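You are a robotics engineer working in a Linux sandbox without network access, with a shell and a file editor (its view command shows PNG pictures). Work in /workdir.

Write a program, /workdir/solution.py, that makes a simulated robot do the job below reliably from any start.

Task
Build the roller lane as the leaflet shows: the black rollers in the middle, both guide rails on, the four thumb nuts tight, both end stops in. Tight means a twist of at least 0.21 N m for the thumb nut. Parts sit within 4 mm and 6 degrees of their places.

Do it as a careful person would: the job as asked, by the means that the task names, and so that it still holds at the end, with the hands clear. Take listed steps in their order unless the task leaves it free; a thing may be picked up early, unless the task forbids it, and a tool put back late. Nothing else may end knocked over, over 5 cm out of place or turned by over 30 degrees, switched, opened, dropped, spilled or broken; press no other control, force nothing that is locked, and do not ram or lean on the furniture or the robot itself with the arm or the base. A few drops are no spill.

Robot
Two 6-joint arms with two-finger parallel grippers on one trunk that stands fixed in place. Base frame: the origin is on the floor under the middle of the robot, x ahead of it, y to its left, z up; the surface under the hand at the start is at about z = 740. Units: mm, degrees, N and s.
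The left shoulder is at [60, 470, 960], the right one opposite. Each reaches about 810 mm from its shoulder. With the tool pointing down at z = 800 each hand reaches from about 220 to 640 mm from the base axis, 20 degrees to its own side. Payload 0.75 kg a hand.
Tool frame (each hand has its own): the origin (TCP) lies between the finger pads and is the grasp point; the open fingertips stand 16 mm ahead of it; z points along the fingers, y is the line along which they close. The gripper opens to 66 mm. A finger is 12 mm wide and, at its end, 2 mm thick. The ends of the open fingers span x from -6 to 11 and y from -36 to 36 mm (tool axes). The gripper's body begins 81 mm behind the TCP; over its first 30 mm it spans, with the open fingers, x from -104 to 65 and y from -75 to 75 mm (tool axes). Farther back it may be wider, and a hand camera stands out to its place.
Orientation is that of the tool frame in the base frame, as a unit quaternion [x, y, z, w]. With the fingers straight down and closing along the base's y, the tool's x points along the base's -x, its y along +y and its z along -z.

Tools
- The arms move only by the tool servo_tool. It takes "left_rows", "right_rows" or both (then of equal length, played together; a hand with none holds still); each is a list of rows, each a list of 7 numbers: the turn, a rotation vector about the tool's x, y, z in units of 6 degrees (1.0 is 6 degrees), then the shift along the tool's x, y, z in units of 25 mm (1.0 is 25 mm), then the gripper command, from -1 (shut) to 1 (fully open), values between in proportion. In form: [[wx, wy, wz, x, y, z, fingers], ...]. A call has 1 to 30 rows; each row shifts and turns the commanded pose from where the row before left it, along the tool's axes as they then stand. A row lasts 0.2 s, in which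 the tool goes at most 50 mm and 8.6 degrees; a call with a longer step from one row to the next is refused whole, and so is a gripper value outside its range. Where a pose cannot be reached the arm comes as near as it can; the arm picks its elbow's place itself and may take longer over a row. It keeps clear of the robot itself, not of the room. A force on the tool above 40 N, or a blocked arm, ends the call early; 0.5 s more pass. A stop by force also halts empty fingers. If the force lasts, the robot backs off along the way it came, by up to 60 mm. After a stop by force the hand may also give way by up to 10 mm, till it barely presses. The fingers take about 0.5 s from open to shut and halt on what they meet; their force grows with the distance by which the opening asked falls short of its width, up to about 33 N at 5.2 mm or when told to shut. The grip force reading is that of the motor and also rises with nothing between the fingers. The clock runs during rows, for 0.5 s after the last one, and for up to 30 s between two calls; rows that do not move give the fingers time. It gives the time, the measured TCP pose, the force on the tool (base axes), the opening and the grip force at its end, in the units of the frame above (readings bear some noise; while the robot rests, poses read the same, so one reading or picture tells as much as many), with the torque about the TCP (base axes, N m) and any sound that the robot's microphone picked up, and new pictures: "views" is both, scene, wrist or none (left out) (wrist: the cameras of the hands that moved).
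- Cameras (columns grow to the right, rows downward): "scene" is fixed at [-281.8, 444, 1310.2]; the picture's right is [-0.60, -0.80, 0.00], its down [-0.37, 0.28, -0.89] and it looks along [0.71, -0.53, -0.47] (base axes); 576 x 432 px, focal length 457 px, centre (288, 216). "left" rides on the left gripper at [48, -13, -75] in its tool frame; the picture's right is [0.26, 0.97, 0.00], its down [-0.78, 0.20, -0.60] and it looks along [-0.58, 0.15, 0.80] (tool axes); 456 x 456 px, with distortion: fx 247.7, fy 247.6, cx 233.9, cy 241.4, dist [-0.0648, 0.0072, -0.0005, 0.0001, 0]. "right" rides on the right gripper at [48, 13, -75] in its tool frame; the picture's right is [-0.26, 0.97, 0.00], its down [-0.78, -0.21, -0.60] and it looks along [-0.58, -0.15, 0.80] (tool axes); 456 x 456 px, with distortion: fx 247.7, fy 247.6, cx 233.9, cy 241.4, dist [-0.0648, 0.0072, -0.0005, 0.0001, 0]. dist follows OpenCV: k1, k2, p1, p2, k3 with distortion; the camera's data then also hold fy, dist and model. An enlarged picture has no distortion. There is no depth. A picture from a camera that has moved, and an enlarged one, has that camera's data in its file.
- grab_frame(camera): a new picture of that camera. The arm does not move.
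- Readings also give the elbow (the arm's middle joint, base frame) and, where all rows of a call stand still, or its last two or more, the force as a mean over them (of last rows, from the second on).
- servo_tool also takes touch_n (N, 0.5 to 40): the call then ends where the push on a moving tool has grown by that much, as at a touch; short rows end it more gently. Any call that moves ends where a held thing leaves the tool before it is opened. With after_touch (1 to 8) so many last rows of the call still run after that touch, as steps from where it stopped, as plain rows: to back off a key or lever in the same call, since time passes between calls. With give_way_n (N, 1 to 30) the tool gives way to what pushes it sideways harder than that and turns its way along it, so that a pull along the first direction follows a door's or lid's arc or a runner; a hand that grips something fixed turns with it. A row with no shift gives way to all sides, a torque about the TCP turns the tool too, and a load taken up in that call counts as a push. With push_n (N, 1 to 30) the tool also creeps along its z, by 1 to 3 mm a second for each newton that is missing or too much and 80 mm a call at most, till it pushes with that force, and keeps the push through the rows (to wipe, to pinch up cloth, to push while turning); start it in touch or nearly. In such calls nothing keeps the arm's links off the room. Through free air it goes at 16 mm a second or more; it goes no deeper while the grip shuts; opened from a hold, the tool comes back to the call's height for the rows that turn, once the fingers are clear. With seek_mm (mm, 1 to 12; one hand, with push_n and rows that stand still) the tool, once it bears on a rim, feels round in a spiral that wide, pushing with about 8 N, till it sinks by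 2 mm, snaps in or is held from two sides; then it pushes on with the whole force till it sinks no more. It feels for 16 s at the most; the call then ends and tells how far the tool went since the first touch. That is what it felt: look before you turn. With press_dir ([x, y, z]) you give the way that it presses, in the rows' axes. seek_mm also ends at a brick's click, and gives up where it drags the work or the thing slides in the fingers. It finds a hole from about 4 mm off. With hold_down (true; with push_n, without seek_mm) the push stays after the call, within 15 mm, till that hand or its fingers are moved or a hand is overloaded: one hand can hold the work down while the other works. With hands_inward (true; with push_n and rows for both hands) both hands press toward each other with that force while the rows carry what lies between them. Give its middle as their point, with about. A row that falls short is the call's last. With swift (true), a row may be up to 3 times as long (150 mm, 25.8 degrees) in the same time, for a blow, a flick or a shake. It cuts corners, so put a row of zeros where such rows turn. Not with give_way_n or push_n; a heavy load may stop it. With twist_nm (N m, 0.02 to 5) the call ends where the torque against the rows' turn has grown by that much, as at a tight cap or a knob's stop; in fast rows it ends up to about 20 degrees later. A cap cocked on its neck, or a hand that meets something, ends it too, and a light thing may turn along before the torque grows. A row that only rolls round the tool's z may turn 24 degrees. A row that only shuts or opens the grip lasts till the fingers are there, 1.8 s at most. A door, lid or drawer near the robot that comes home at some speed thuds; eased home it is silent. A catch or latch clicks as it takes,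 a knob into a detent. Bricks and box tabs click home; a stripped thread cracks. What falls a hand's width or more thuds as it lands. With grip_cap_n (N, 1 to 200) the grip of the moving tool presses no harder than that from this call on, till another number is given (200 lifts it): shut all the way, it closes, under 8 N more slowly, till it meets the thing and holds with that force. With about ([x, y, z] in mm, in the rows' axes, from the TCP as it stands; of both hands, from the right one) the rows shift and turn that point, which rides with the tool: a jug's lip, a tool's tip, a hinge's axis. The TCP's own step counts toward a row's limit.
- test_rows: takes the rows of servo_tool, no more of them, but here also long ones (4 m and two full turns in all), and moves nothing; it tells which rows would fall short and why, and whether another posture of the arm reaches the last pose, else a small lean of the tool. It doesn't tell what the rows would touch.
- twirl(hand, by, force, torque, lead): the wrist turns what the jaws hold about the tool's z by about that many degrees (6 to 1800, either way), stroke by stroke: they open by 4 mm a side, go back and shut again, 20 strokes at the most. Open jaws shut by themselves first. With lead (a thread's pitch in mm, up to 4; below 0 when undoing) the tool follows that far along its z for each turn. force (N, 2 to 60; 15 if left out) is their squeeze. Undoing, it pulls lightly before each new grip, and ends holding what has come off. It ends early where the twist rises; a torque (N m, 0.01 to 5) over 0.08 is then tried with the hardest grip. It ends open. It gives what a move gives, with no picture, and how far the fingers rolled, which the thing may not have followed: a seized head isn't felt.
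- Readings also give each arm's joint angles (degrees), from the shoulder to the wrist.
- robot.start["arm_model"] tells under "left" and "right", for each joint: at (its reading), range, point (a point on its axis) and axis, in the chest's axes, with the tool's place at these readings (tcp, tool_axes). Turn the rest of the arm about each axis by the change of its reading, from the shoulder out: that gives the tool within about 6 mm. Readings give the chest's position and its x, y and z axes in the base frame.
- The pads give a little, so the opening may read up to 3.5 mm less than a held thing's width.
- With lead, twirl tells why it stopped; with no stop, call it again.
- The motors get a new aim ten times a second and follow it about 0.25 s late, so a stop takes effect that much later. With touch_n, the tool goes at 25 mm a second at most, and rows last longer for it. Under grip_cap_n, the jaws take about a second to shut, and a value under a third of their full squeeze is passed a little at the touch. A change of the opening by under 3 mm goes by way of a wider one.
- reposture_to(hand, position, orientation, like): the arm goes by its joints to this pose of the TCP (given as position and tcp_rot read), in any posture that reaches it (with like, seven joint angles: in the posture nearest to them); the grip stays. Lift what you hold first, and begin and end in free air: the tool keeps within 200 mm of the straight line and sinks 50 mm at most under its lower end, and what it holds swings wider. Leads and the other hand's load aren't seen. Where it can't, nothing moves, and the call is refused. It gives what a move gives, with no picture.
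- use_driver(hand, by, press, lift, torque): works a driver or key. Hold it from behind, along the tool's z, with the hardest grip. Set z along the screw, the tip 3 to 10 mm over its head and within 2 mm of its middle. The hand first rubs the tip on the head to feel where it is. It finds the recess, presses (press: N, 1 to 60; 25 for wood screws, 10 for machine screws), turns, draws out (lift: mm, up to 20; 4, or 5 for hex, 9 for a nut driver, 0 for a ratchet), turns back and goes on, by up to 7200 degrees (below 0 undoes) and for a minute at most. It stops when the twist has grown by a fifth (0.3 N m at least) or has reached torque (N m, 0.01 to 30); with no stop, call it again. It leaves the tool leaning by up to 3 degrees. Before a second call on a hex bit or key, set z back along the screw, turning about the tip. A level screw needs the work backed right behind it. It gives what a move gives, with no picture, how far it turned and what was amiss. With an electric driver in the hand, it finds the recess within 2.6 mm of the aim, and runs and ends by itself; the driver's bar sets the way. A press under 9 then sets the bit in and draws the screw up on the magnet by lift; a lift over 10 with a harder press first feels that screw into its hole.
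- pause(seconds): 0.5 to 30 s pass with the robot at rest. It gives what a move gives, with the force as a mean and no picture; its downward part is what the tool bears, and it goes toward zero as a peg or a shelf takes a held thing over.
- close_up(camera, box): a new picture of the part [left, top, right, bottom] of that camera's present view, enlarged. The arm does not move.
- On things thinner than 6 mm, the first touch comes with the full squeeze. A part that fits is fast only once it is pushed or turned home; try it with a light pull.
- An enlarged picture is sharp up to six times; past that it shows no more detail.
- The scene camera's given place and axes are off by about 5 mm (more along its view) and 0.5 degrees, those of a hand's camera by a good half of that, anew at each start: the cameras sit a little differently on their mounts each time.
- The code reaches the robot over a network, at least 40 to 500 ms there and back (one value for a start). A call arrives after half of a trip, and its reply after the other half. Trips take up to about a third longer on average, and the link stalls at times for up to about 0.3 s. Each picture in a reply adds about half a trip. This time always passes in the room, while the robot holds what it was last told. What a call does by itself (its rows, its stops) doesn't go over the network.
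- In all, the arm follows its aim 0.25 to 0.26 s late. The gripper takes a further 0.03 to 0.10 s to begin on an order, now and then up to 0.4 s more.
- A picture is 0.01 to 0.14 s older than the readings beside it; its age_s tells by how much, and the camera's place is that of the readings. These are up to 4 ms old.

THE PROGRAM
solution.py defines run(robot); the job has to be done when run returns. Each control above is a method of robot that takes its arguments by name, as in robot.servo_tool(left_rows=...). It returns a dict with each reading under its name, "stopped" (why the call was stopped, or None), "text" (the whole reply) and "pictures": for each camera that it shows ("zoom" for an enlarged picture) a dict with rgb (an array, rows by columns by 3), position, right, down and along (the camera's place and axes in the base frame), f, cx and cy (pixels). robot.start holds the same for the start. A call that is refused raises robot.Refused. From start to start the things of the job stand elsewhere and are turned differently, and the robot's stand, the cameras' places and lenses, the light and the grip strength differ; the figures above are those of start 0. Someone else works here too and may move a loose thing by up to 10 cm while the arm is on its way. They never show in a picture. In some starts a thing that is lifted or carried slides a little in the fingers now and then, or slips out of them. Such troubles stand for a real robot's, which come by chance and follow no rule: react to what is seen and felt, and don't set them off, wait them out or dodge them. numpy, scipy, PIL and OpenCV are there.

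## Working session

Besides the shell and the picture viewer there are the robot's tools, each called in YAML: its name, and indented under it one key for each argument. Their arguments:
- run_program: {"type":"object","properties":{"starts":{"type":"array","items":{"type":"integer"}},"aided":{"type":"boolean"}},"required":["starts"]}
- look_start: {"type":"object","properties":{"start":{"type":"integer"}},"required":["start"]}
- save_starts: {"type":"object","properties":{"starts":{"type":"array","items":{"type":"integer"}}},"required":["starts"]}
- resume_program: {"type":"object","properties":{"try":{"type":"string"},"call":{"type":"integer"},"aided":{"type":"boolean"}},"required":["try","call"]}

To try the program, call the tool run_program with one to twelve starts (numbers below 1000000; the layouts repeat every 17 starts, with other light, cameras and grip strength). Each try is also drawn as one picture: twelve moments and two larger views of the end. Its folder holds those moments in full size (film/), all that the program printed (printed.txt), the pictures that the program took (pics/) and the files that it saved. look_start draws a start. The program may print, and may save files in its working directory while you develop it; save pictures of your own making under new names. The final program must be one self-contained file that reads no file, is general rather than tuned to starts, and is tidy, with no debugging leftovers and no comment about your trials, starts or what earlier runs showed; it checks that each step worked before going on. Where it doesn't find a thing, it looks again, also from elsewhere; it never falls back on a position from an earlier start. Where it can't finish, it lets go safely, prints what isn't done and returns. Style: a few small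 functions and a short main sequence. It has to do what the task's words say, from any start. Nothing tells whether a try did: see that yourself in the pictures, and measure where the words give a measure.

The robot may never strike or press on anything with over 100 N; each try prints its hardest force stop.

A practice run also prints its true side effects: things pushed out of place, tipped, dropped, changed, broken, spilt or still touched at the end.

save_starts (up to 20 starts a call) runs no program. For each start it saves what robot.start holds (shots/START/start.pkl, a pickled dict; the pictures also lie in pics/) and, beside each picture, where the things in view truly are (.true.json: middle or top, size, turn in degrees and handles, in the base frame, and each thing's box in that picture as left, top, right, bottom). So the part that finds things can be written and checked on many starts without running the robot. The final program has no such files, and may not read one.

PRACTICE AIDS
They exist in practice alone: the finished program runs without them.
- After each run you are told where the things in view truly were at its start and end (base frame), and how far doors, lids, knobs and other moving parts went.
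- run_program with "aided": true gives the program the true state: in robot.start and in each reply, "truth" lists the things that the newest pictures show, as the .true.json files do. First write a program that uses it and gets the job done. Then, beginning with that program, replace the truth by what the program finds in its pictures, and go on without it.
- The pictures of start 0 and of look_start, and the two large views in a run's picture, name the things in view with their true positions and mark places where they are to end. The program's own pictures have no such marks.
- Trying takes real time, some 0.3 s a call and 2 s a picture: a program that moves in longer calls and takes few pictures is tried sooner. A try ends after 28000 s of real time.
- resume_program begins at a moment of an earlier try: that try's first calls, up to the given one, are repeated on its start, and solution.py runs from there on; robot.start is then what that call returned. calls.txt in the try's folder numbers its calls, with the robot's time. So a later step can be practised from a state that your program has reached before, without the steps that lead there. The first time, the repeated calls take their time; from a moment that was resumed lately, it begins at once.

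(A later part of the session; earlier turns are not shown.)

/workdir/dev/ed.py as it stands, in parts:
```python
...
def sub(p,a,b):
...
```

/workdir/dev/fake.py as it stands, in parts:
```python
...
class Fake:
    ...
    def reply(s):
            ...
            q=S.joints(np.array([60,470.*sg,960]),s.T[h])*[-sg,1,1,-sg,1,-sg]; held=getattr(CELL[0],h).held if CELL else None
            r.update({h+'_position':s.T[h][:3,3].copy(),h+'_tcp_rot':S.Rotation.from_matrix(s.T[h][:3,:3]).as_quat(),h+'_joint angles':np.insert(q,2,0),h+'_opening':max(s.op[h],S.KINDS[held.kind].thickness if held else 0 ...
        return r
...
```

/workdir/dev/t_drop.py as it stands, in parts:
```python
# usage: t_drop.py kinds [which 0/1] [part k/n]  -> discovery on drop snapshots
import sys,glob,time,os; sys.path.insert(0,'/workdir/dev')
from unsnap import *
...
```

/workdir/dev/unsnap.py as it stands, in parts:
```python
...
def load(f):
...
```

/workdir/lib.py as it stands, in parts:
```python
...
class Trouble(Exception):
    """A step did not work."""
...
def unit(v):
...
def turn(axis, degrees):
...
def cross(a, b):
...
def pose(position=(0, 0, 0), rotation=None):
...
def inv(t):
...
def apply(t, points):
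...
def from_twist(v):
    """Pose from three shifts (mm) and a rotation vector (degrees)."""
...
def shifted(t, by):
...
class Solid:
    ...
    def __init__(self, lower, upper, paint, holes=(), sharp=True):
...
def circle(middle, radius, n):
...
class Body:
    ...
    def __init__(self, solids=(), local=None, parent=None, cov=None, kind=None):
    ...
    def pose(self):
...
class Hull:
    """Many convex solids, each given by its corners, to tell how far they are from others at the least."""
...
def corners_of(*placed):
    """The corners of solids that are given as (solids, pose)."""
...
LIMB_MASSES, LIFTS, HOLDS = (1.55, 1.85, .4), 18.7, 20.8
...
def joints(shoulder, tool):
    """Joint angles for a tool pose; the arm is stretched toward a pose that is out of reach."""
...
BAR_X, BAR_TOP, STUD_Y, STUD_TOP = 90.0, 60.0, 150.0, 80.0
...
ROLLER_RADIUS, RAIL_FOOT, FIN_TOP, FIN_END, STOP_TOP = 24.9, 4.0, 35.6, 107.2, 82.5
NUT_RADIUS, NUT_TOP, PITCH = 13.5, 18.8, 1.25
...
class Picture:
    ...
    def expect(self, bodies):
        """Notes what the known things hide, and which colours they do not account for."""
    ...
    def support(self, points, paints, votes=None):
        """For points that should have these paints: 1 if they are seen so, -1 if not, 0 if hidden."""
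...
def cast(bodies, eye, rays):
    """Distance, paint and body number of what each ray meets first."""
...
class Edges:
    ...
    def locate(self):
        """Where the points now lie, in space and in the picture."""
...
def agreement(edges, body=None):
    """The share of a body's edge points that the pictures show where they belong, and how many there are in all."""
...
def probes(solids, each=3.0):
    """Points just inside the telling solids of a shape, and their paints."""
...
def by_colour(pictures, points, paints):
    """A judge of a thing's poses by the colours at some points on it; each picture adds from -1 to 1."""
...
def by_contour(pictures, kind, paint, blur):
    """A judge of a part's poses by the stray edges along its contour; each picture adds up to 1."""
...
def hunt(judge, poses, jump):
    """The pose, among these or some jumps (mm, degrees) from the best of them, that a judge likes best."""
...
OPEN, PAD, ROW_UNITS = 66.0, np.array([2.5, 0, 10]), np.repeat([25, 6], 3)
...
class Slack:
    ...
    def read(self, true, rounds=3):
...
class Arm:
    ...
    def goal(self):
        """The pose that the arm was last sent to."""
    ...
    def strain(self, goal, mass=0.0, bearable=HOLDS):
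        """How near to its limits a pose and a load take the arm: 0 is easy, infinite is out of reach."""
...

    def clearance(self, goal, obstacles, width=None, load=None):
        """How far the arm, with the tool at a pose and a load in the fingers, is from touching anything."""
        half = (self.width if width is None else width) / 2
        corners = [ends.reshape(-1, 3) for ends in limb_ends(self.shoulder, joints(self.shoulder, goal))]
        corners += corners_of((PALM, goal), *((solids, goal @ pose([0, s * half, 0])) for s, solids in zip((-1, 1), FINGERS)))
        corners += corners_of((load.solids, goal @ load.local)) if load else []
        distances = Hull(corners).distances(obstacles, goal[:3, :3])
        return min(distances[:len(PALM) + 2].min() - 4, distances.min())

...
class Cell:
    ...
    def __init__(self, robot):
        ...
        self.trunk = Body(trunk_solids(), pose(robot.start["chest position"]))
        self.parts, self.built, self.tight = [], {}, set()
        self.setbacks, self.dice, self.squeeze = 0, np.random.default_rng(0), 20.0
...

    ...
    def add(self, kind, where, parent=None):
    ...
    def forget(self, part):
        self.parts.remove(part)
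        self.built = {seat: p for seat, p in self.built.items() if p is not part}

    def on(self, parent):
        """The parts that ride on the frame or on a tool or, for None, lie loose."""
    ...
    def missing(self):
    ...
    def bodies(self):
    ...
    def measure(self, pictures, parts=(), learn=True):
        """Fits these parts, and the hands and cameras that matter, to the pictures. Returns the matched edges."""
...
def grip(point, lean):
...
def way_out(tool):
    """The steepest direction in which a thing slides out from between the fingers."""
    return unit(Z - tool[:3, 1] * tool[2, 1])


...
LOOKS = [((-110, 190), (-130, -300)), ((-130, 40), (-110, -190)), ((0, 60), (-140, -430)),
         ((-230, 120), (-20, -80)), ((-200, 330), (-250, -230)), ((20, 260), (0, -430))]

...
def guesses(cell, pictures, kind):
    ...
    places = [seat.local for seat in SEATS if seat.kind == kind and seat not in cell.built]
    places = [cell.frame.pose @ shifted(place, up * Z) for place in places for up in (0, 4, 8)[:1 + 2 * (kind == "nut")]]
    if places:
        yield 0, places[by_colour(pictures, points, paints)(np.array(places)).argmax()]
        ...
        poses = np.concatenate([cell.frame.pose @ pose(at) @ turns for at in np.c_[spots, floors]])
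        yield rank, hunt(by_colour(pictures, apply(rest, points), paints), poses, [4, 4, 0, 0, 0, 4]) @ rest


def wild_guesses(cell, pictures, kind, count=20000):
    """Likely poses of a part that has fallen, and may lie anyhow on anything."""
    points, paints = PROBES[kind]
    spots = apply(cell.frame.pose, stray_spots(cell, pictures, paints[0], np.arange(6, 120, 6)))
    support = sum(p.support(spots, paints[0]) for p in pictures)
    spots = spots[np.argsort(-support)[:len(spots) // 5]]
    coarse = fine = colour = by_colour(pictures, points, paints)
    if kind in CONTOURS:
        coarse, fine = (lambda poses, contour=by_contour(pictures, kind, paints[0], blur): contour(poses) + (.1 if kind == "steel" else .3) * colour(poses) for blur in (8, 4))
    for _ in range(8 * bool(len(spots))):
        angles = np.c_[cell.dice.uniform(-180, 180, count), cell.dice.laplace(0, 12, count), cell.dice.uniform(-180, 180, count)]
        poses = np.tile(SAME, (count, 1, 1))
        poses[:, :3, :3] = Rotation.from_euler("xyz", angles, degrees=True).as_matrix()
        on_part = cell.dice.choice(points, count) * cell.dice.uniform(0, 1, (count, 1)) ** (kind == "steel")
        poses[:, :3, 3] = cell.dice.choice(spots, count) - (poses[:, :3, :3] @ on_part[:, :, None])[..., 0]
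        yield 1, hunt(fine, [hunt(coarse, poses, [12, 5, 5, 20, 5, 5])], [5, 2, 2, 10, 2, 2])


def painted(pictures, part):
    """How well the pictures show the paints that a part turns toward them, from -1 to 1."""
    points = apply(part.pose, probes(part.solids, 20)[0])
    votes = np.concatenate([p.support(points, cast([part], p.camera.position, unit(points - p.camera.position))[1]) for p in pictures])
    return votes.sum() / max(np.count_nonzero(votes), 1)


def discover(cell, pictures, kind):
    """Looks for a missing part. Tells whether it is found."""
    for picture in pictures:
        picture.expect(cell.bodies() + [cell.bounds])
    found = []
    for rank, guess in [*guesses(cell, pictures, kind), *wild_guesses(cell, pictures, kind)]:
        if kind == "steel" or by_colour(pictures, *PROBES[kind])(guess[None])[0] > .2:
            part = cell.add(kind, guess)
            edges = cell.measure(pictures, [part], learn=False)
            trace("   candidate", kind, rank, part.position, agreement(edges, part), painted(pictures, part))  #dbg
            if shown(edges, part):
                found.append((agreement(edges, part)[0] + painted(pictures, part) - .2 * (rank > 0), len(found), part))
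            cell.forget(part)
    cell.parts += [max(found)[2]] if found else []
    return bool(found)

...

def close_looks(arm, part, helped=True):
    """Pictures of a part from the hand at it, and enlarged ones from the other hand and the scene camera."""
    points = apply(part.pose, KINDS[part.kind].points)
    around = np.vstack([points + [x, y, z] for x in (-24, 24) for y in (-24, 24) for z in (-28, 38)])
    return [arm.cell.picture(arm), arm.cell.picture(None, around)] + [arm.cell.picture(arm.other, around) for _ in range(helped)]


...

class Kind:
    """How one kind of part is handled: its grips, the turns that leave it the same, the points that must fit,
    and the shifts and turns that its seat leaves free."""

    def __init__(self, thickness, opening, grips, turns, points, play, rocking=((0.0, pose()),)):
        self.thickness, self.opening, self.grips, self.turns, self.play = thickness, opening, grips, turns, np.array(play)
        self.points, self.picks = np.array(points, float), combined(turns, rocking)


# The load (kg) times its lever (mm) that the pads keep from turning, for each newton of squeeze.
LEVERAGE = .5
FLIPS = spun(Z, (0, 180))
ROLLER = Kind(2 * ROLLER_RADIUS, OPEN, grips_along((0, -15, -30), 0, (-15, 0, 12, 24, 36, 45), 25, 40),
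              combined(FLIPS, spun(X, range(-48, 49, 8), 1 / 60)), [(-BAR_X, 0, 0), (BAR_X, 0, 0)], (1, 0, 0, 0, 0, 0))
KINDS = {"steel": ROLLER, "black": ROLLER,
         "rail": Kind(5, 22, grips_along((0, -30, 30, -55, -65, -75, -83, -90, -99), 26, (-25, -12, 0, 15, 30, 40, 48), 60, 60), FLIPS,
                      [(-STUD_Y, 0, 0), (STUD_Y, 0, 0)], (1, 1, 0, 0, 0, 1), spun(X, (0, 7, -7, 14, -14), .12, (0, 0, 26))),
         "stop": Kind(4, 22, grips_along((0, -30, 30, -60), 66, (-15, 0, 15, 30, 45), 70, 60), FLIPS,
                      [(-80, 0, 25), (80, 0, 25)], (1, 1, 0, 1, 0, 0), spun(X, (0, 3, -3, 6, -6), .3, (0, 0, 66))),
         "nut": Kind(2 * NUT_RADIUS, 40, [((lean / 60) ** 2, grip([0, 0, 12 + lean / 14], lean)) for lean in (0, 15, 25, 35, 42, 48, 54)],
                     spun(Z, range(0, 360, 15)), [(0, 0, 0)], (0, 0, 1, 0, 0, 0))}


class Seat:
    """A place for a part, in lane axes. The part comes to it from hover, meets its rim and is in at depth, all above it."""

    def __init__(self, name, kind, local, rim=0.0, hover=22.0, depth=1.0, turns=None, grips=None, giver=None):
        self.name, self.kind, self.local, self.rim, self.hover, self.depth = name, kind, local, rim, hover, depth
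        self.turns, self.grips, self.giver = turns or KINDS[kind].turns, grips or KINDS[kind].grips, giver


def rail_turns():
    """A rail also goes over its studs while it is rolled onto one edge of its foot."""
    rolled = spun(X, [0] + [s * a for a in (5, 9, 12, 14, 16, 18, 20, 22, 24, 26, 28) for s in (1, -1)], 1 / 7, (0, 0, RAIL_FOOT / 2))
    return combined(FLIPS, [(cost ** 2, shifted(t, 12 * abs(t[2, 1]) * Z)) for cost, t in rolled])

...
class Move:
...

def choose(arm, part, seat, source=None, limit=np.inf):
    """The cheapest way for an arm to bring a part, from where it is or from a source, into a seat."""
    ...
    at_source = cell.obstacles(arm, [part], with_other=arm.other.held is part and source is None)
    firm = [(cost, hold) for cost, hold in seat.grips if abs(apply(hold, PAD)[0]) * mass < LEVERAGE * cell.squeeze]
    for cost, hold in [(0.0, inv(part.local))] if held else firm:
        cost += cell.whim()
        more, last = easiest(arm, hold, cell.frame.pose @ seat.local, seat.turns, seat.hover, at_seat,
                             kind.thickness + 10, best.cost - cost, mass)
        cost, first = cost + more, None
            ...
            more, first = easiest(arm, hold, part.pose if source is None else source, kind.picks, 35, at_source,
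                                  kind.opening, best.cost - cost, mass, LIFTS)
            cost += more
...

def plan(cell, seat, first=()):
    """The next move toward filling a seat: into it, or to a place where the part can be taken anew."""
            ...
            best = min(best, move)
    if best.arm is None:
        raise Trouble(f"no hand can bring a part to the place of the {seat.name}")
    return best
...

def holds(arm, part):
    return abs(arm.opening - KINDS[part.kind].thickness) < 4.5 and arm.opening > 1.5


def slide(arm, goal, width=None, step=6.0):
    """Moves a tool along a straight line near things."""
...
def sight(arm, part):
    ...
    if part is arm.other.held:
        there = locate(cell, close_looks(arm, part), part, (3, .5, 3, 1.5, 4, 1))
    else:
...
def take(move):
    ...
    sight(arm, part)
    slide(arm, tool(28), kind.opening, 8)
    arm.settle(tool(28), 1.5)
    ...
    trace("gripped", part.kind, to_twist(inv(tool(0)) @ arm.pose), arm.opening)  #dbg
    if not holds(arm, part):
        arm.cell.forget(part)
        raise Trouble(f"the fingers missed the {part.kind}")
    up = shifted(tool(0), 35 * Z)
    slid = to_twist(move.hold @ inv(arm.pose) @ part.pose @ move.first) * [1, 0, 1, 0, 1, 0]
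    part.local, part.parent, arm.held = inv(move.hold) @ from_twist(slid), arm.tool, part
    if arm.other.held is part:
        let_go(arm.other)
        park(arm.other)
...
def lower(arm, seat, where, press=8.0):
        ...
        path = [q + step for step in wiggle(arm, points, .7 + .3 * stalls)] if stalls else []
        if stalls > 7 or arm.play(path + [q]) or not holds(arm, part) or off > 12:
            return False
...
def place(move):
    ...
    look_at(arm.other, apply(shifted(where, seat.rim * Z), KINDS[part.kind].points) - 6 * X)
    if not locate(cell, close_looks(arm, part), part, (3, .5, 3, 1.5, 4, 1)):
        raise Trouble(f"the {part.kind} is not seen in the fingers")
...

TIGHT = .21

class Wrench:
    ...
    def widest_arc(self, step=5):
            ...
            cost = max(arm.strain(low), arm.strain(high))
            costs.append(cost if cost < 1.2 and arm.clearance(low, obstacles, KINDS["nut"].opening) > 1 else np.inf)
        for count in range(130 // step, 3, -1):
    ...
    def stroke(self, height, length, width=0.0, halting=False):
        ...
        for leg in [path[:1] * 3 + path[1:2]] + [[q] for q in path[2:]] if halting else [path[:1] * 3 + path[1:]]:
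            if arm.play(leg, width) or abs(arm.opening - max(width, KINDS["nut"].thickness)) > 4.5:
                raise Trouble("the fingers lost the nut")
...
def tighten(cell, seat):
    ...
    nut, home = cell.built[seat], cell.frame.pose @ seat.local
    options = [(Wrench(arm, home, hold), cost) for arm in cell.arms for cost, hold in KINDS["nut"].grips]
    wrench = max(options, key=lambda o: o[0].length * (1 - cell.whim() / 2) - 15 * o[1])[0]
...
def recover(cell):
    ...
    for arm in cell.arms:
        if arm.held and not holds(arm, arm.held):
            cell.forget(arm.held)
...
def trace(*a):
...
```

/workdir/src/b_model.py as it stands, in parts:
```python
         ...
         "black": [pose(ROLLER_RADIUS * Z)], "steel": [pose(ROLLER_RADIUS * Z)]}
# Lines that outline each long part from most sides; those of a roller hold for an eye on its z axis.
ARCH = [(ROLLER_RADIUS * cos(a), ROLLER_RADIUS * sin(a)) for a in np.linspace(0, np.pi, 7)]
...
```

```bash
cd /workdir && python3 - <<'E'
import sys,re; sys.path.insert(0,'/workdir/dev')
from ed import sub
# ---- model: contours tidy
s=open('src/b_model.py').read(); a=s.index('# Lines that outline each long part')
s=s[:a]+'''# Lines that outline each long part from most sides; that of a roller holds for an eye on its z axis.
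ARCH = circle((0, 0), ROLLER_RADIUS, 12)[:7]
ROLLER_CONTOUR = [[(70, *p) for p in ARCH] + [(-70, *p) for p in ARCH[::-1]] + [(70, *ARCH[0])]]
CONTOURS = {"steel": ROLLER_CONTOUR, "black": ROLLER_CONTOUR,
            "rail": [[(-165, -12, 2), (165, -12, 2), (165, 12, 2), (-165, 12, 2), (-165, -12, 2)],
                     [(-FIN_END, 0, 6), (-FIN_END, 0, FIN_TOP), (FIN_END, 0, FIN_TOP), (FIN_END, 0, 6)]],
            "stop": [[(s * x, 0, z) for x, z in ((0, 0), (75, 0), (75, 25.5), (88.5, 25.5), (88.5, STOP_TOP), (0, STOP_TOP))]
                     for s in (-1, 1)]}
'''
open('src/b_model.py','w').write(s)
# ---- finding
s=open('src/g_find.py').read(); a=s.index('def wild_guesses'); b=s.index('def close_looks')
s=s[:a]+'''def wild_guesses(cell, pictures, kind, count=20000):
    """Likely poses of a part that has fallen, and may lie anyhow on anything."""
    (points, paints), dice, roll = PROBES[kind], cell.dice, 180 * (KINDS[kind] is not ROLLER)
    spots = apply(cell.frame.pose, stray_spots(cell, pictures, paints[0], np.arange(6, 120, 6)))
    spots = spots[np.argsort(-sum(p.support(spots, paints[0]) for p in pictures))[:len(spots) // 5]]
    coarse = fine = colour = by_colour(pictures, points, paints)
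    if kind in CONTOURS:
        coarse, fine = (lambda poses, contour=by_contour(pictures, kind, paints[0], blur):
                        contour(poses) + (.1 if kind == "steel" else .3) * colour(poses) for blur in (8, 4))
    for _ in range(8 if len(spots) else 0):
        angles = np.c_[dice.uniform(-roll, roll, count), dice.laplace(0, 12, count), dice.uniform(-180, 180, count)]
        poses = np.tile(SAME, (count, 1, 1))
        poses[:, :3, :3] = Rotation.from_euler("xyz", angles, degrees=True).as_matrix()
        on_part = dice.choice(points, count) * dice.uniform([0, 1, 1], 1, (count, 3))
        poses[:, :3, 3] = dice.choice(spots, count) - (poses[:, :3, :3] @ on_part[..., None])[..., 0]
        yield 2, hunt(fine, [hunt(coarse, poses, [12, 5, 5, roll / 9, 5, 5])], [5, 2, 2, roll / 18, 2, 2])


def painted(pictures, part):
    """How well the pictures show the paints that a part turns toward them, from -1 to 1."""
    points = apply(part.pose, probes(part.solids, 20)[0])
    votes = np.concatenate([p.support(points, cast([part], p.camera.position, unit(points - p.camera.position))[1]) for p in pictures])
    return votes.sum() / max(np.count_nonzero(votes), 1)


def discover(cell, pictures, kind):
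    """Looks for a missing part where such parts lie and, after a setback, anywhere. Returns it if it is found."""
    for picture in pictures:
        picture.expect(cell.bodies() + [cell.bounds])
    best = (0, None)
    for source in (guesses, wild_guesses)[:1 + bool(cell.setbacks)]:
        for rank, guess in source(cell, pictures, kind) if best[0] < 1.75 else ():
            if kind == "steel" or by_colour(pictures, *PROBES[kind])(guess[None])[0] > .2:
                part = cell.add(kind, guess)
                edges = cell.measure(pictures, [part], learn=False)
                share, count = agreement(edges, part)
                trace("   candidate", kind, rank, part.position, share, count, painted(pictures, part))  #dbg
                if shown(edges, part) and (not cell.setbacks or count > (8 if kind == "nut" else 50)):
                    best = max(best, (share + painted(pictures, part) - .1 * rank, part), key=lambda b: b[0])
                cell.parts.remove(part)
    cell.parts += [best[1]] if best[1] else []
    return best[1]


def surroundings(part):
    """Points round a part that an enlarged picture of it should take in."""
    points = apply(part.pose, KINDS[part.kind].points)
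    return np.vstack([points + [x, y, z] for x in (-24, 24) for y in (-24, 24) for z in (-28, 38)])


def gather(cell, eyes, pictures, kind):
    """Finds the missing parts of a kind. After a setback, enlarged pictures tell which way up a nut lies."""
    while kind in cell.missing():
        part = discover(cell, pictures, kind)
        if part and kind == "nut" and cell.setbacks:
            cell.parts.remove(part)
            closer = [cell.picture(eye, surroundings(part)) for eye in eyes]
            snap(cell, closer, None, "closer", kind=kind)  #dbg
            part = discover(cell, closer, kind)
        if not part:
            return


def survey(cell):
    """Looks over the table, first where a part was lost and then from more and more places, till every part is known."""
    arms = [arm for arm in cell.arms if not arm.held]
    eyes = arms + [None] * bool(cell.setbacks)
    for spots in [(spot, spot) for spot in cell.losses[-1:]] + LOOKS:
        for arm in arms:
            arm.width = OPEN
            with suppress(Trouble):
                look_at(arm, apply(cell.frame.pose, [[*spots[arm.side < 0], 20]]), 320, 65)
        pictures = [cell.picture(eye) for eye in eyes]
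        confirm(cell, pictures, cell.on(None))
        for kind in cell.missing():
            gather(cell, eyes, pictures, kind)
        show(confirm(cell, pictures, cell.on(None)), "survey")  #dbg
        report(cell)  #dbg
        if not cell.missing():
            return
    raise Trouble(f"no more of these can be found: {', '.join(cell.missing())}")


'''+s[b:]
open('src/g_find.py','w').write(s)
sub('g_','''    points = apply(part.pose, KINDS[part.kind].points)
    around = np.vstack([points + [x, y, z] for x in (-24, 24) for y in (-24, 24) for z in (-28, 38)])
    return [arm.cell.picture(arm), arm.cell.picture(None, around)] + [arm.cell.picture(arm.other, around) for _ in range(helped)]
''','''    return [arm.cell.picture(arm)] + [arm.cell.picture(eye, surroundings(part)) for eye in [None] + [arm.other] * helped]
''')
sub('g_','''    places = [cell.frame.pose @ shifted(place, up * Z) for place in places for up in (0, 4, 8)[:1 + 2 * (kind == "nut")]]
''','''    places += [place @ pose(x * X) for place in HOLDER for x in range(-50, 51, 5)] * (kind == "stop")
    places = [cell.frame.pose @ shifted(place, up * Z) for place in places for up in (0, 4, 8)[:1 + 2 * (kind == "nut")]]
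''')
sub('g_','''        yield rank, hunt(by_colour(pictures, apply(rest''','''        yield 2 * (rank > 0 and not cell.setbacks), hunt(by_colour(pictures, apply(rest''')
sub('g_','''         ((-230, 120), (-20, -80)), ((-200, 330), (-250, -230)), ((20, 260), (0, -430))]''','''         ((-230, 120), (-20, -80)), ((-200, 330), (-250, -230)), ((20, 260), (0, -430)), ((-60, 520), (-80, -560))]''')
sub('e_','''        self.parts, self.built, self.tight = [], {}, set()''','''        self.parts, self.built, self.tight, self.losses = [], {}, set(), []''')
sub('e_','''        self.parts.remove(part)
''','''        self.parts.remove(part)
        self.losses.append(apply(inv(self.frame.pose), part.position)[:2])
''')
# ---- arm
sub('d_','''    def clearance(self, goal, obstacles, width=None, load=None):
        """How far the arm, with the tool at a pose and a load in the fingers, is from touching anything."""
        half = (self.width if width is None else width) / 2
        corners = [ends.reshape(-1, 3) for ends in limb_ends(self.shoulder, joints(self.shoulder, goal))]
        corners += corners_of((PALM, goal), *((solids, goal @ pose([0, s * half, 0])) for s, solids in zip((-1, 1), FINGERS)))
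        corners += corners_of((load.solids, goal @ load.local)) if load else []
        distances = Hull(corners).distances(obstacles, goal[:3, :3])
''','''    def hull(self, goal, width=None, load=None):
        """The arm with the tool at a pose and a load in the fingers."""
        half = (self.width if width is None else width) / 2
        corners = [ends.reshape(-1, 3) for ends in limb_ends(self.shoulder, joints(self.shoulder, goal))]
        corners += corners_of((PALM, goal), *((solids, goal @ pose([0, s * half, 0])) for s, solids in zip((-1, 1), FINGERS)))
        return Hull(corners + (corners_of((load.solids, goal @ load.local)) if load else []))

    def clearance(self, goal, obstacles, width=None, load=None):
        """How far the arm, with the tool at a pose, is from touching anything."""
        distances = self.hull(goal, width, load).distances(obstacles, goal[:3, :3])
''')
sub('f_','''    """The steepest direction in which a thing slides out from between the fingers."""
    return unit(Z - tool[:3, 1] * tool[2, 1])
''','''    """The direction in which the fingers slide off a thing: as steeply as can be or, in free air, straight back."""
    return unit(Z - tool[:3, 1] * tool[2, 1]) if tool[2, 3] < TABLE_Z + 185 else -tool[:3, 2]
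''')
# ---- kinds
s=open('src/h_hand.py').read()
s=s.replace('''    def __init__(self, thickness, opening, grips, turns, points, play, rocking=((0.0, pose()),)):
        self.thickness, self.opening, self.grips, self.turns, self.play = thickness, opening, grips, turns, np.array(play)
        self.points, self.picks = np.array(points, float), combined(turns, rocking)
''','''    def __init__(self, thickness, opening, grips, turns, points, play, rocking=((0.0, pose()),), odd_grips=()):
        self.thickness, self.opening, self.grips, self.turns, self.play = thickness, opening, grips, turns, np.array(play)
        self.points, self.picks, self.odd_grips = np.array(points, float), combined(turns, rocking), list(odd_grips)
''')
s=s.replace('''    and the shifts and turns that its seat leaves free."""''','''    the shifts and turns that its seat leaves free, and the odd grips for one that has fallen over."""''')
s=s.replace('''(1, 1, 0, 0, 0, 1), spun(X, (0, 7, -7, 14, -14), .12, (0, 0, 26))),''','''(1, 1, 0, 0, 0, 1), spun(X, (0, 7, -7, 14, -14), .12, (0, 0, 26)),
                      combined([(0, pose(2 * Z, turn(X, 90)))], grips_along((0, -30, 30, -60), 11, (-25, 0, 20, 40), 60, 60))),''')
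s=s.replace('''(1, 1, 0, 1, 0, 0), spun(X, (0, 3, -3, 6, -6), .3, (0, 0, 66))),''','''(1, 1, 0, 1, 0, 0), spun(X, (0, 3, -3, 6, -6), .3, (0, 0, 66)),
                      [(0, grip([x, 0, z], lean + more)) for x, z, lean in ((-72, 54, 90), (72, 54, -90), (-50, 16, 180), (50, 16, 180))
                       for more in (0, 22, -22, 45, -45)]),''')
s=s.replace('''[(0, 0, 0)], (0, 0, 1, 0, 0, 0))}''','''[(0, 0, 0)], (0, 0, 1, 0, 0, 0),
                     odd_grips=[((12 - z) / 10, grip([0, 0, z], lean)) for lean in range(60, 241, 15) for z in (12, 9)])}''')
s=s.replace('''def choose(arm, part''','''def firm(cell, part, grips):
    """Those grips in which a part does not swing down."""
    return [(cost, hold) for cost, hold in grips if abs(apply(hold, PAD)[0]) * MASSES[part.kind] < LEVERAGE * cell.squeeze]


def choose(arm, part''')
s=s.replace('''    firm = [(cost, hold) for cost, hold in seat.grips if abs(apply(hold, PAD)[0]) * mass < LEVERAGE * cell.squeeze]
    for cost, hold in [(0.0, inv(part.local))] if held else firm:''','''    for cost, hold in [(0.0, inv(part.local))] if held else firm(cell, part, seat.grips):''')
s=s.replace('''def plan(cell, seat, first=()):''','''def any_grips(cell, part):
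    """The moves, as yet without a seat, by which a hand gets hold of a part at all."""
    kind = KINDS[part.kind]
    for arm in cell.arms:
        if arm.held is part:
            yield Move(0, arm, part, hold=inv(part.local))
        elif not arm.held:
            obstacles = cell.obstacles(arm, [part], with_other=arm.other.held is part)
            for cost, hold in firm(cell, part, kind.grips + kind.odd_grips):
                more, first = easiest(arm, hold, part.pose, kind.picks, 35, obstacles, kind.opening, 6, MASSES[part.kind], LIFTS)
                if first is not None:
                    yield Move(cost + more, arm, part, hold=hold, first=first)


def room_between(arm, tool, other_tool, kind):
    """How near a hand comes to the other one, which holds a part, while it closes on that part or leaves it."""
    other = arm.other.hull(other_tool, kind.thickness)
    return min(arm.clearance(shifted(tool, back * way_out(tool)), other, width)
               for back, width in ((0, kind.thickness), (0, kind.opening), (15, kind.opening), (35, kind.opening)))


def regrip(cell, part):
    """A move that takes a part with any grip, and holds it out for the other hand to take with a usual one."""
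    kind, mass, dice, picks, options = KINDS[part.kind], MASSES[part.kind], cell.dice, list(any_grips(cell, part)), []
    seconds, middle = combined(kind.turns, firm(cell, part, kind.grips)[:12]), (cell.left.shoulder + cell.right.shoulder) / 2
    for rotation in Rotation.random(30000 if picks else 0, 0).as_matrix():
        pick, (cost, second) = picks[dice.integers(len(picks))], seconds[dice.integers(len(seconds))]
        at = [middle[0] + dice.uniform(270, 400), middle[1] + dice.uniform(-70, 70), TABLE_Z + 240]
        where = pose(at - rotation @ (pick.hold + second)[:3, 3] / 2, rotation)
        tools = where @ pick.hold, where @ second
        if max(tool[2, 2] for tool in tools) < 0 and all(tool[2, 3] > TABLE_Z + 195 for tool in tools):
            cost += pick.cost + pick.arm.strain(tools[0], mass) + max(TABLE_EDGE + 90 - apply(inv(cell.frame.pose), at)[0], 0) / 60
            if cost < np.inf:
                cost += sum(pick.arm.other.strain(shifted(tools[1], back * way_out(tools[1])), mass, LIFTS) for back in (0, 50))
                options.append((cost, len(options), pick, where, tools))
    for cost, _, pick, where, tools in sorted(o for o in options if o[0] < np.inf):
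        if min(room_between(pick.arm, *tools, kind), room_between(pick.arm.other, *tools[::-1], kind)) > 3:
            seat = Seat("hand", part.kind, inv(cell.frame.pose) @ where, hover=0)
            return Move(cost, pick.arm, part, seat, pick.hold, pick.first, SAME)
    return Move()


def plan(cell, seat, first=()):''')
s=s.replace('''    if best.arm is None:
        raise Trouble(f"no hand can bring''','''    best = best if best.arm else min(regrip(cell, part) for part in parts)
    if best.arm is None:
        raise Trouble(f"no hand can bring''')
open('src/h_hand.py','w').write(s)
sub('i_','''    if best.arm is None:
        raise Trouble(f"there is no place''','''    best = best if best.arm else regrip(cell, part)
    if best.arm is None:
        raise Trouble(f"there is no place''')
sub('i_','''def slide(arm''','''def looseness(hold):
    """Which of a part's shifts and turns a grip leaves to friction: 1 for these, 0 for the others."""
    closing = np.abs(hold[:3, 1]).round()
    return np.r_[1 - closing, closing]


def seen_in_hand(arm, part):
    """Looks, with this arm's camera first, how a part sits in the fingers that hold it."""
    doubt = np.where(looseness(inv(part.local)), [3, 3, 3, 4, 4, 4], [.5, .5, .5, 1.5, 1, 1])
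    return locate(arm.cell, close_looks(arm, part), part, doubt)


def slide(arm''')
sub('i_','''        there = locate(cell, close_looks(arm, part), part, (3, .5, 3, 1.5, 4, 1))''','''        there = seen_in_hand(arm, part)''')
sub('i_','''    if not locate(cell, close_looks(arm, part), part, (3, .5, 3, 1.5, 4, 1)):''','''    if not seen_in_hand(arm, part):''')
sub('i_','''* [1, 0, 1, 0, 1, 0]''','''* looseness(move.hold)''')
E
./build.sh dev/tools.py; cp solution.py lib.py
cat > dev/t_plan.py <<'E'
import sys,glob,time,os; sys.path.insert(0,'/workdir/dev')
from unsnap import *
k,n=map(int,sys.argv[2].split('/')) if len(sys.argv)>2 else (0,1)
for i,g in enumerate(sorted(glob.glob('/tmp/found/*_0.pkl'))):
    f,kind,T,ok=pickle.load(open(g,'rb'))
    if i%n!=k or not ok or kind not in sys.argv[1] or (os.environ.get('ONLY') and g[11:-6] not in os.environ['ONLY'].split(',')): continue
    cell,pics,_,d=load(f); cell.squeeze=27
    if kind in('steel','black'):
        y=S.unit(S.cross(S.Z,T[:3,0])); T[:3,1]=y; T[:3,2]=S.cross(T[:3,0],y)
    if kind in('nut','rail') and T[2,2]>.99 and T[2,3]<746: continue
    part=cell.add(kind,T); t0=time.process_time()
    seat=next((s for s in S.SEATS[::-1 if kind=='nut' else 1] if s.kind==kind and s not in cell.built),None)
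    for p in cell.parts[:]:
        if p is not part and p not in cell.built.values() and p.parent is cell.frame and np.abs(S.apply(S.inv(cell.frame.pose),p.position)[:2]).max()<230: cell.parts.remove(p)
    loc=S.apply(S.inv(cell.frame.pose),T[:3,3]); tag='%s %s %s tilt %.0f'%(g[11:-6],kind,loc.round(),np.degrees(np.arccos(T[2,2])))
    try:
        m=S.plan(cell,seat,[part]); print(tag,'->',m.arm.name,m.seat.name,'%.1f'%m.cost,'ODD' if m.last is S.SAME else '','%.0fs'%(time.process_time()-t0),flush=True)
    except S.Trouble as t: print(tag,'NO PLAN picks',len(list(S.any_grips(cell,part))),'%.0fs'%(time.process_time()-t0),flush=True)
E
python3 dev/t_plan.py steel,black,nut,rail,stop 0/2 > /tmp/o0.txt 2>&1 & python3 dev/t_plan.py steel,black,nut,rail,stop 1/2 > /tmp/o1.txt 2>&1; wait; cat /tmp/o0.txt /tmp/o1.txt | sort -k2,2 -k1,1 | sed 's/  */ /g'
```

```text
136:0 black [ -8. 260. 30.] tilt 3 -> left black roller 2 1.5 0s
136:1 black [100. 248. 25.] tilt 0 -> left black roller 3 3.4 3s
138:0 black [-12. 335. 31.] tilt 0 -> left hand 2.2 1s
138:1 black [-0. 26. 62.] tilt 2 -> right black roller 3 4.0 3s
141:1 black [-230. 114. 29.] tilt 0 -> right black roller 2 0.2 0s
142:1 black [-12. 334. 31.] tilt 0 -> left black roller 2 0.4 0s
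144:1 black [-16. 256. 30.] tilt 3 -> left black roller 2 1.5 0s
146:1 black [-28. 21. 65.] tilt 41 -> left black roller 3 0.7 0s
148:1 black [-11. 282. 31.] tilt 0 -> left black roller 2 0.5 0s
148:2 black [-26. 17. 57.] tilt 31 -> left black roller 3 0.9 0s
149:1 black [-25. 59. 27.] tilt 2 NO PLAN picks 0 6s
151:1 black [-8. 44. 25.] tilt 0 -> left black roller 2 1.2 0s
136:4 nut [ -64. -222. 19.] tilt 179 -> right hand 1.9 ODD 30s
138:5 nut [-188. -235. 18.] tilt 179 -> right hand 2.3 ODD 30s
140:2 nut [ -44. -155. 8.] tilt 1 -> right near left thumb nut 0.5 0s
140:3 nut [-215. -278. 19.] tilt 177 -> right hand 2.0 ODD 30s
141:6 nut [-219. -230. 19.] tilt 179 -> right hand 1.4 ODD 34s
142:4 nut [ -33. -236. 14.] tilt 90 NO PLAN picks 0 25s
142:5 nut [ -56. -332. 14.] tilt 90 -> right hand 1.0 ODD 39s
143:5 nut [ -52. -276. 19.] tilt 177 -> right hand 1.9 ODD 29s
143:6 nut [-152. -169. 14.] tilt 88 -> right hand 1.2 ODD 41s
144:4 nut [ -42. -158. 8.] tilt 1 -> right table 2.7 9s
144:6 nut [-207. -203. 19.] tilt 178 -> right hand 2.0 ODD 19s
151:5 nut [-137. -73. 14.] tilt 90 NO PLAN picks 2 52s
136:3 rail [45. 45. 52.] tilt 19 -> right far guide rail 2.3 1s
138:3 rail [-207. -36. 13.] tilt 107 -> right hand 0.2 ODD 13s
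143:4 rail [-258. 18. 2.] tilt 22 -> left near guide rail 0.4 1s
148:4 rail [54. 41. 54.] tilt 19 -> left far guide rail 0.9 0s
149:3 rail [ 9. -25. 94.] tilt 104 -> right hand 2.0 ODD 9s
151:3 rail [ 36. -20. 80.] tilt 0 -> right far guide rail 0.7 0s
136:2 steel [-44. 188. 64.] tilt 39 -> left steel roller 4 0.4 0s
137:0 steel [-118. 313. 36.] tilt 9 -> left steel roller 4 1.1 0s
138:2 steel [-28. 184. 59.] tilt 32 -> left steel roller 4 1.8 0s
140:0 steel [-84. 303. 29.] tilt 3 -> left hand 2.1 1s
141:0 steel [-99. 258. 33.] tilt 7 -> left hand 1.9 1s
141:2 steel [ -0. 115. 52.] tilt 1 -> left hand 2.7 2s
142:0 steel [ 0. -97. 62.] tilt 1 -> right steel roller 1 1.0 1s
143:0 steel [-129. 95. 25.] tilt 0 NO PLAN picks 0 22s
143:2 steel [ -1. 132. 64.] tilt 0 -> left hand 1.9 1s
144:0 steel [-141. 125. 25.] tilt 0 -> left notch 8.6 6s
146:2 steel [ 0. 140. 64.] tilt 0 -> left steel roller 4 0.3 0s
148:3 steel [-89. 333. 31.] tilt 0 -> left hand 1.8 2s
149:2 steel [ 2. 99. 74.] tilt 7 -> left hand 4.1 2s
151:2 steel [ -2. 204. 29.] tilt 4 -> left hand 1.8 2s
136:7 stop [-250. -32. 5.] tilt 90 NO PLAN picks 0 2s
137:4 stop [ -6. -287. 17.] tilt 94 NO PLAN picks 0 1s
138:8 stop [ 65. -310. 22.] tilt 89 NO PLAN picks 0 1s
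141:7 stop [ 11. -104. 50.] tilt 93 NO PLAN picks 0 2s
143:7 stop [ 10. -177. 35.] tilt 90 NO PLAN picks 0 3s
146:8 stop [ 108. -280. 24.] tilt 88 NO PLAN picks 0 1s
148:9 stop [ 64. -339. 5.] tilt 0 -> right right end stop 0.0 0s
149:8 stop [ -15. -268. 7.] tilt 84 NO PLAN picks 0 1s
```

```bash
cd /workdir && python3 - <<'E'
import sys,re; sys.path.insert(0,'/workdir/dev')
from ed import sub
s=open('src/h_hand.py').read()
a=s.index('class Kind:'); b=s.index('class Seat:')
s=s[:a]+'''class Kind:
    """How one kind of part is handled: its widths along y and z, its grips, the turns that leave it the same, the points
    that must fit, the shifts and turns that its seat leaves free, and the odd grips for one that has fallen over."""

    def __init__(self, widths, grips, turns, points, play, rocking=((0.0, pose()),), odd_grips=()):
        self.widths, self.grips, self.turns, self.play = widths, grips, turns, np.array(play)
        self.points, self.picks, self.odd_grips = np.array(points, float), combined(turns, rocking), list(odd_grips)

    def jaws(self, hold=SAME):
        """The part's width between the fingers in a grip, and how far they open to go round it."""
        width = self.widths[int(abs(hold[2, 1]) > .7)]
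        return width, np.clip(width + 13, 22, OPEN) if width < 40 else OPEN


# The load (kg) times its lever (mm) that the pads keep from turning, for each newton of squeeze.
LEVERAGE = .5
FLIPS = spun(Z, (0, 180))
ROLLER = Kind((2 * ROLLER_RADIUS,) * 2, grips_along((0, -15, -30), 0, (-15, 0, 12, 24, 36, 45), 25, 40),
              combined(FLIPS, spun(X, range(-48, 49, 8), 1 / 60)), [(-BAR_X, 0, 0), (BAR_X, 0, 0)], (1, 0, 0, 0, 0, 0))
RAIL = Kind((5, RAIL_FOOT), grips_along((0, -30, 30, -55, -65, -75, -83, -90, -99), 26, (-25, -12, 0, 15, 30, 40, 48), 60, 60),
            FLIPS, [(-STUD_Y, 0, 0), (STUD_Y, 0, 0)], (1, 1, 0, 0, 0, 1), spun(X, (0, 7, -7, 14, -14), .12, (0, 0, 26)),
            combined([(0, pose(2 * Z, turn(X, 90)))], grips_along((0, -30, 30, -60), 11, (-25, 0, 20, 40), 60, 60)))
RIM_GRIPS = [(0, grip([x, 0, z], lean + more)) for x, z, lean in ((-72, 54, 90), (72, 54, -90), (-50, 16, 180), (50, 16, 180))
             for more in (0, 22, -22, 45, -45)]
EAR_GRIPS = [(up / 2 + abs(lean) / 20, pose(54 * Z, turn(X, 90)) @ grip([x, 0, up], lean))
             for x in (-81.5, 81.5) for up, lean in ((3, 0), (4, 20), (4, -20), (6.2, 0), (7, 10), (7, -10))]
STOP = Kind((4, STOP_TOP - 25.5), grips_along((0, -30, 30, -60), 66, (-15, 0, 15, 30, 45), 70, 60), FLIPS,
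            [(-80, 0, 25), (80, 0, 25)], (1, 1, 0, 1, 0, 0), spun(X, (0, 3, -3, 6, -6), .3, (0, 0, 66)), RIM_GRIPS + EAR_GRIPS)
NUT = Kind((2 * NUT_RADIUS,) * 2, [((lean / 60) ** 2, grip([0, 0, 12 + lean / 14], lean)) for lean in (0, 15, 25, 35, 42, 48, 54)],
           spun(Z, range(0, 360, 15)), [(0, 0, 0)], (0, 0, 1, 0, 0, 0),
           odd_grips=[((12 - z) / 10, grip([0, 0, z], lean)) for lean in range(60, 301, 15) for z in (12, 9)])
KINDS = {"steel": ROLLER, "black": ROLLER, "rail": RAIL, "stop": STOP, "nut": NUT}


'''+s[b:]
s=s.replace("kind.thickness + 10, best.cost","kind.jaws(hold)[0] + 10, best.cost").replace("                                  kind.opening, best.cost","                                  kind.jaws(hold)[1], best.cost")
s=s.replace("obstacles, kind.opening, 6, MASSES","obstacles, kind.jaws(hold)[1], 6, MASSES")
a=s.index('def room_between'); b=s.index('def regrip')
s=s[:a]+'''def room_between(arm, kind, where, hold, other_hold):
    """How near a hand comes to the other one, which holds a part, while it closes on that part or leaves it."""
    tool, (shut, wide), other = where @ hold, kind.jaws(hold), arm.other.hull(where @ other_hold, kind.jaws(other_hold)[0])
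    return min(arm.clearance(shifted(tool, back * way_out(tool)), other, width) for back, width in ((0, shut), (0, wide), (15, wide), (35, wide)))


'''+s[b:]
s=s.replace("options.append((cost, len(options), pick, where, tools))","options.append((cost, len(options), pick, where, second))")
s=s.replace('''    for cost, _, pick, where, tools in sorted(o for o in options if o[0] < np.inf):
        if min(room_between(pick.arm, *tools, kind), room_between(pick.arm.other, *tools[::-1], kind)) > 3:''','''    for cost, _, pick, where, second in sorted(o for o in options if o[0] < np.inf):
        if room_between(pick.arm, kind, where, pick.hold, second) > 3 and room_between(pick.arm.other, kind, where, second, pick.hold) > 3:''')
open('src/h_hand.py','w').write(s)
sub('i_','''def holds(arm, part):
    return abs(arm.opening - KINDS[part.kind].thickness) < 4.5 and arm.opening > 1.5
''','''def holds(arm):
    """Whether the fingers stand as far apart as the part that they should hold is wide."""
    return abs(arm.opening - KINDS[arm.held.kind].jaws(inv(arm.held.local))[0]) < 4.5 and arm.opening > 1.5
''')
sub('i_','slide(arm, tool(28), kind.opening, 8)','slide(arm, tool(28), kind.jaws(move.hold)[1], 8)')
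sub('i_','''    if not holds(arm, part):
        arm.cell.forget(part)
        raise Trouble(f"the fingers missed the {part.kind}")
    up = shifted(tool(0), 35 * Z)
''','''    up, giving = shifted(tool(0), 35 * Z), arm.other.held is part
''')
sub('i_','''    part.local, part.parent, arm.held = inv(move.hold) @ from_twist(slid), arm.tool, part
    if arm.other.held is part:
''','''    before, (part.local, part.parent, arm.held) = (part.local, part.parent), (inv(move.hold) @ from_twist(slid), arm.tool, part)
    if not holds(arm):
        part.local, part.parent = before
        let_go(arm)
        if not giving:
            arm.cell.forget(part)
        raise Trouble(f"the fingers missed the {part.kind}")
    if giving:
''')
sub('i_','not holds(arm, part) or off','not holds(arm) or off')
sub('k_','not holds(arm, arm.held)','not holds(arm)')
s=open('src/j_nut.py').read()
s=s.replace('KINDS["nut"].opening','NUT_OPENING').replace('KINDS["nut"].thickness','NUT_WIDTH').replace('KINDS["nut"].grips','NUT.grips').replace('TIGHT = .21','TIGHT, (NUT_WIDTH, NUT_OPENING) = .21, NUT.jaws()')
open('src/j_nut.py','w').write(s)
s=open('dev/fake.py').read().replace("S.KINDS[held.kind].thickness","S.KINDS[held.kind].widths[0]"); open('dev/fake.py','w').write(s)
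E
grep -n "thickness\|\.opening" src/*.py | grep -v "arm.opening\|self.opening"; ./build.sh dev/tools.py; cp solution.py lib.py; python3 dev/t_plan.py stop 0/2 > /tmp/o0.txt 2>&1 & python3 dev/t_plan.py stop 1/2 > /tmp/o1.txt 2>&1; wait; cat /tmp/o0.txt /tmp/o1.txt | sort -k2,2 -k1,1 | sed 's/  */ /g'; ONLY=151:5,142:4 python3 dev/t_plan.py nut
```

```text
136:7 stop [-250. -32. 5.] tilt 90 -> left hand 3.7 ODD 7s
137:4 stop [ -6. -287. 17.] tilt 94 -> right hand 1.8 ODD 7s
138:8 stop [ 65. -310. 22.] tilt 89 -> right hand 2.0 ODD 7s
141:7 stop [ 11. -104. 50.] tilt 93 NO PLAN picks 0 2s
143:7 stop [ 10. -177. 35.] tilt 90 -> right hand 2.4 ODD 8s
146:8 stop [ 108. -280. 24.] tilt 88 -> right hand 1.8 ODD 6s
148:9 stop [ 64. -339. 5.] tilt 0 -> right right end stop 0.0 0s
149:8 stop [ -15. -268. 7.] tilt 84 -> right hand 2.3 ODD 7s
142:4 nut [ -33. -236.   14.] tilt 90 NO PLAN picks 0 25s
151:5 nut [-137.  -73.   14.] tilt 90 -> right hand 1.2 ODD 45s
```

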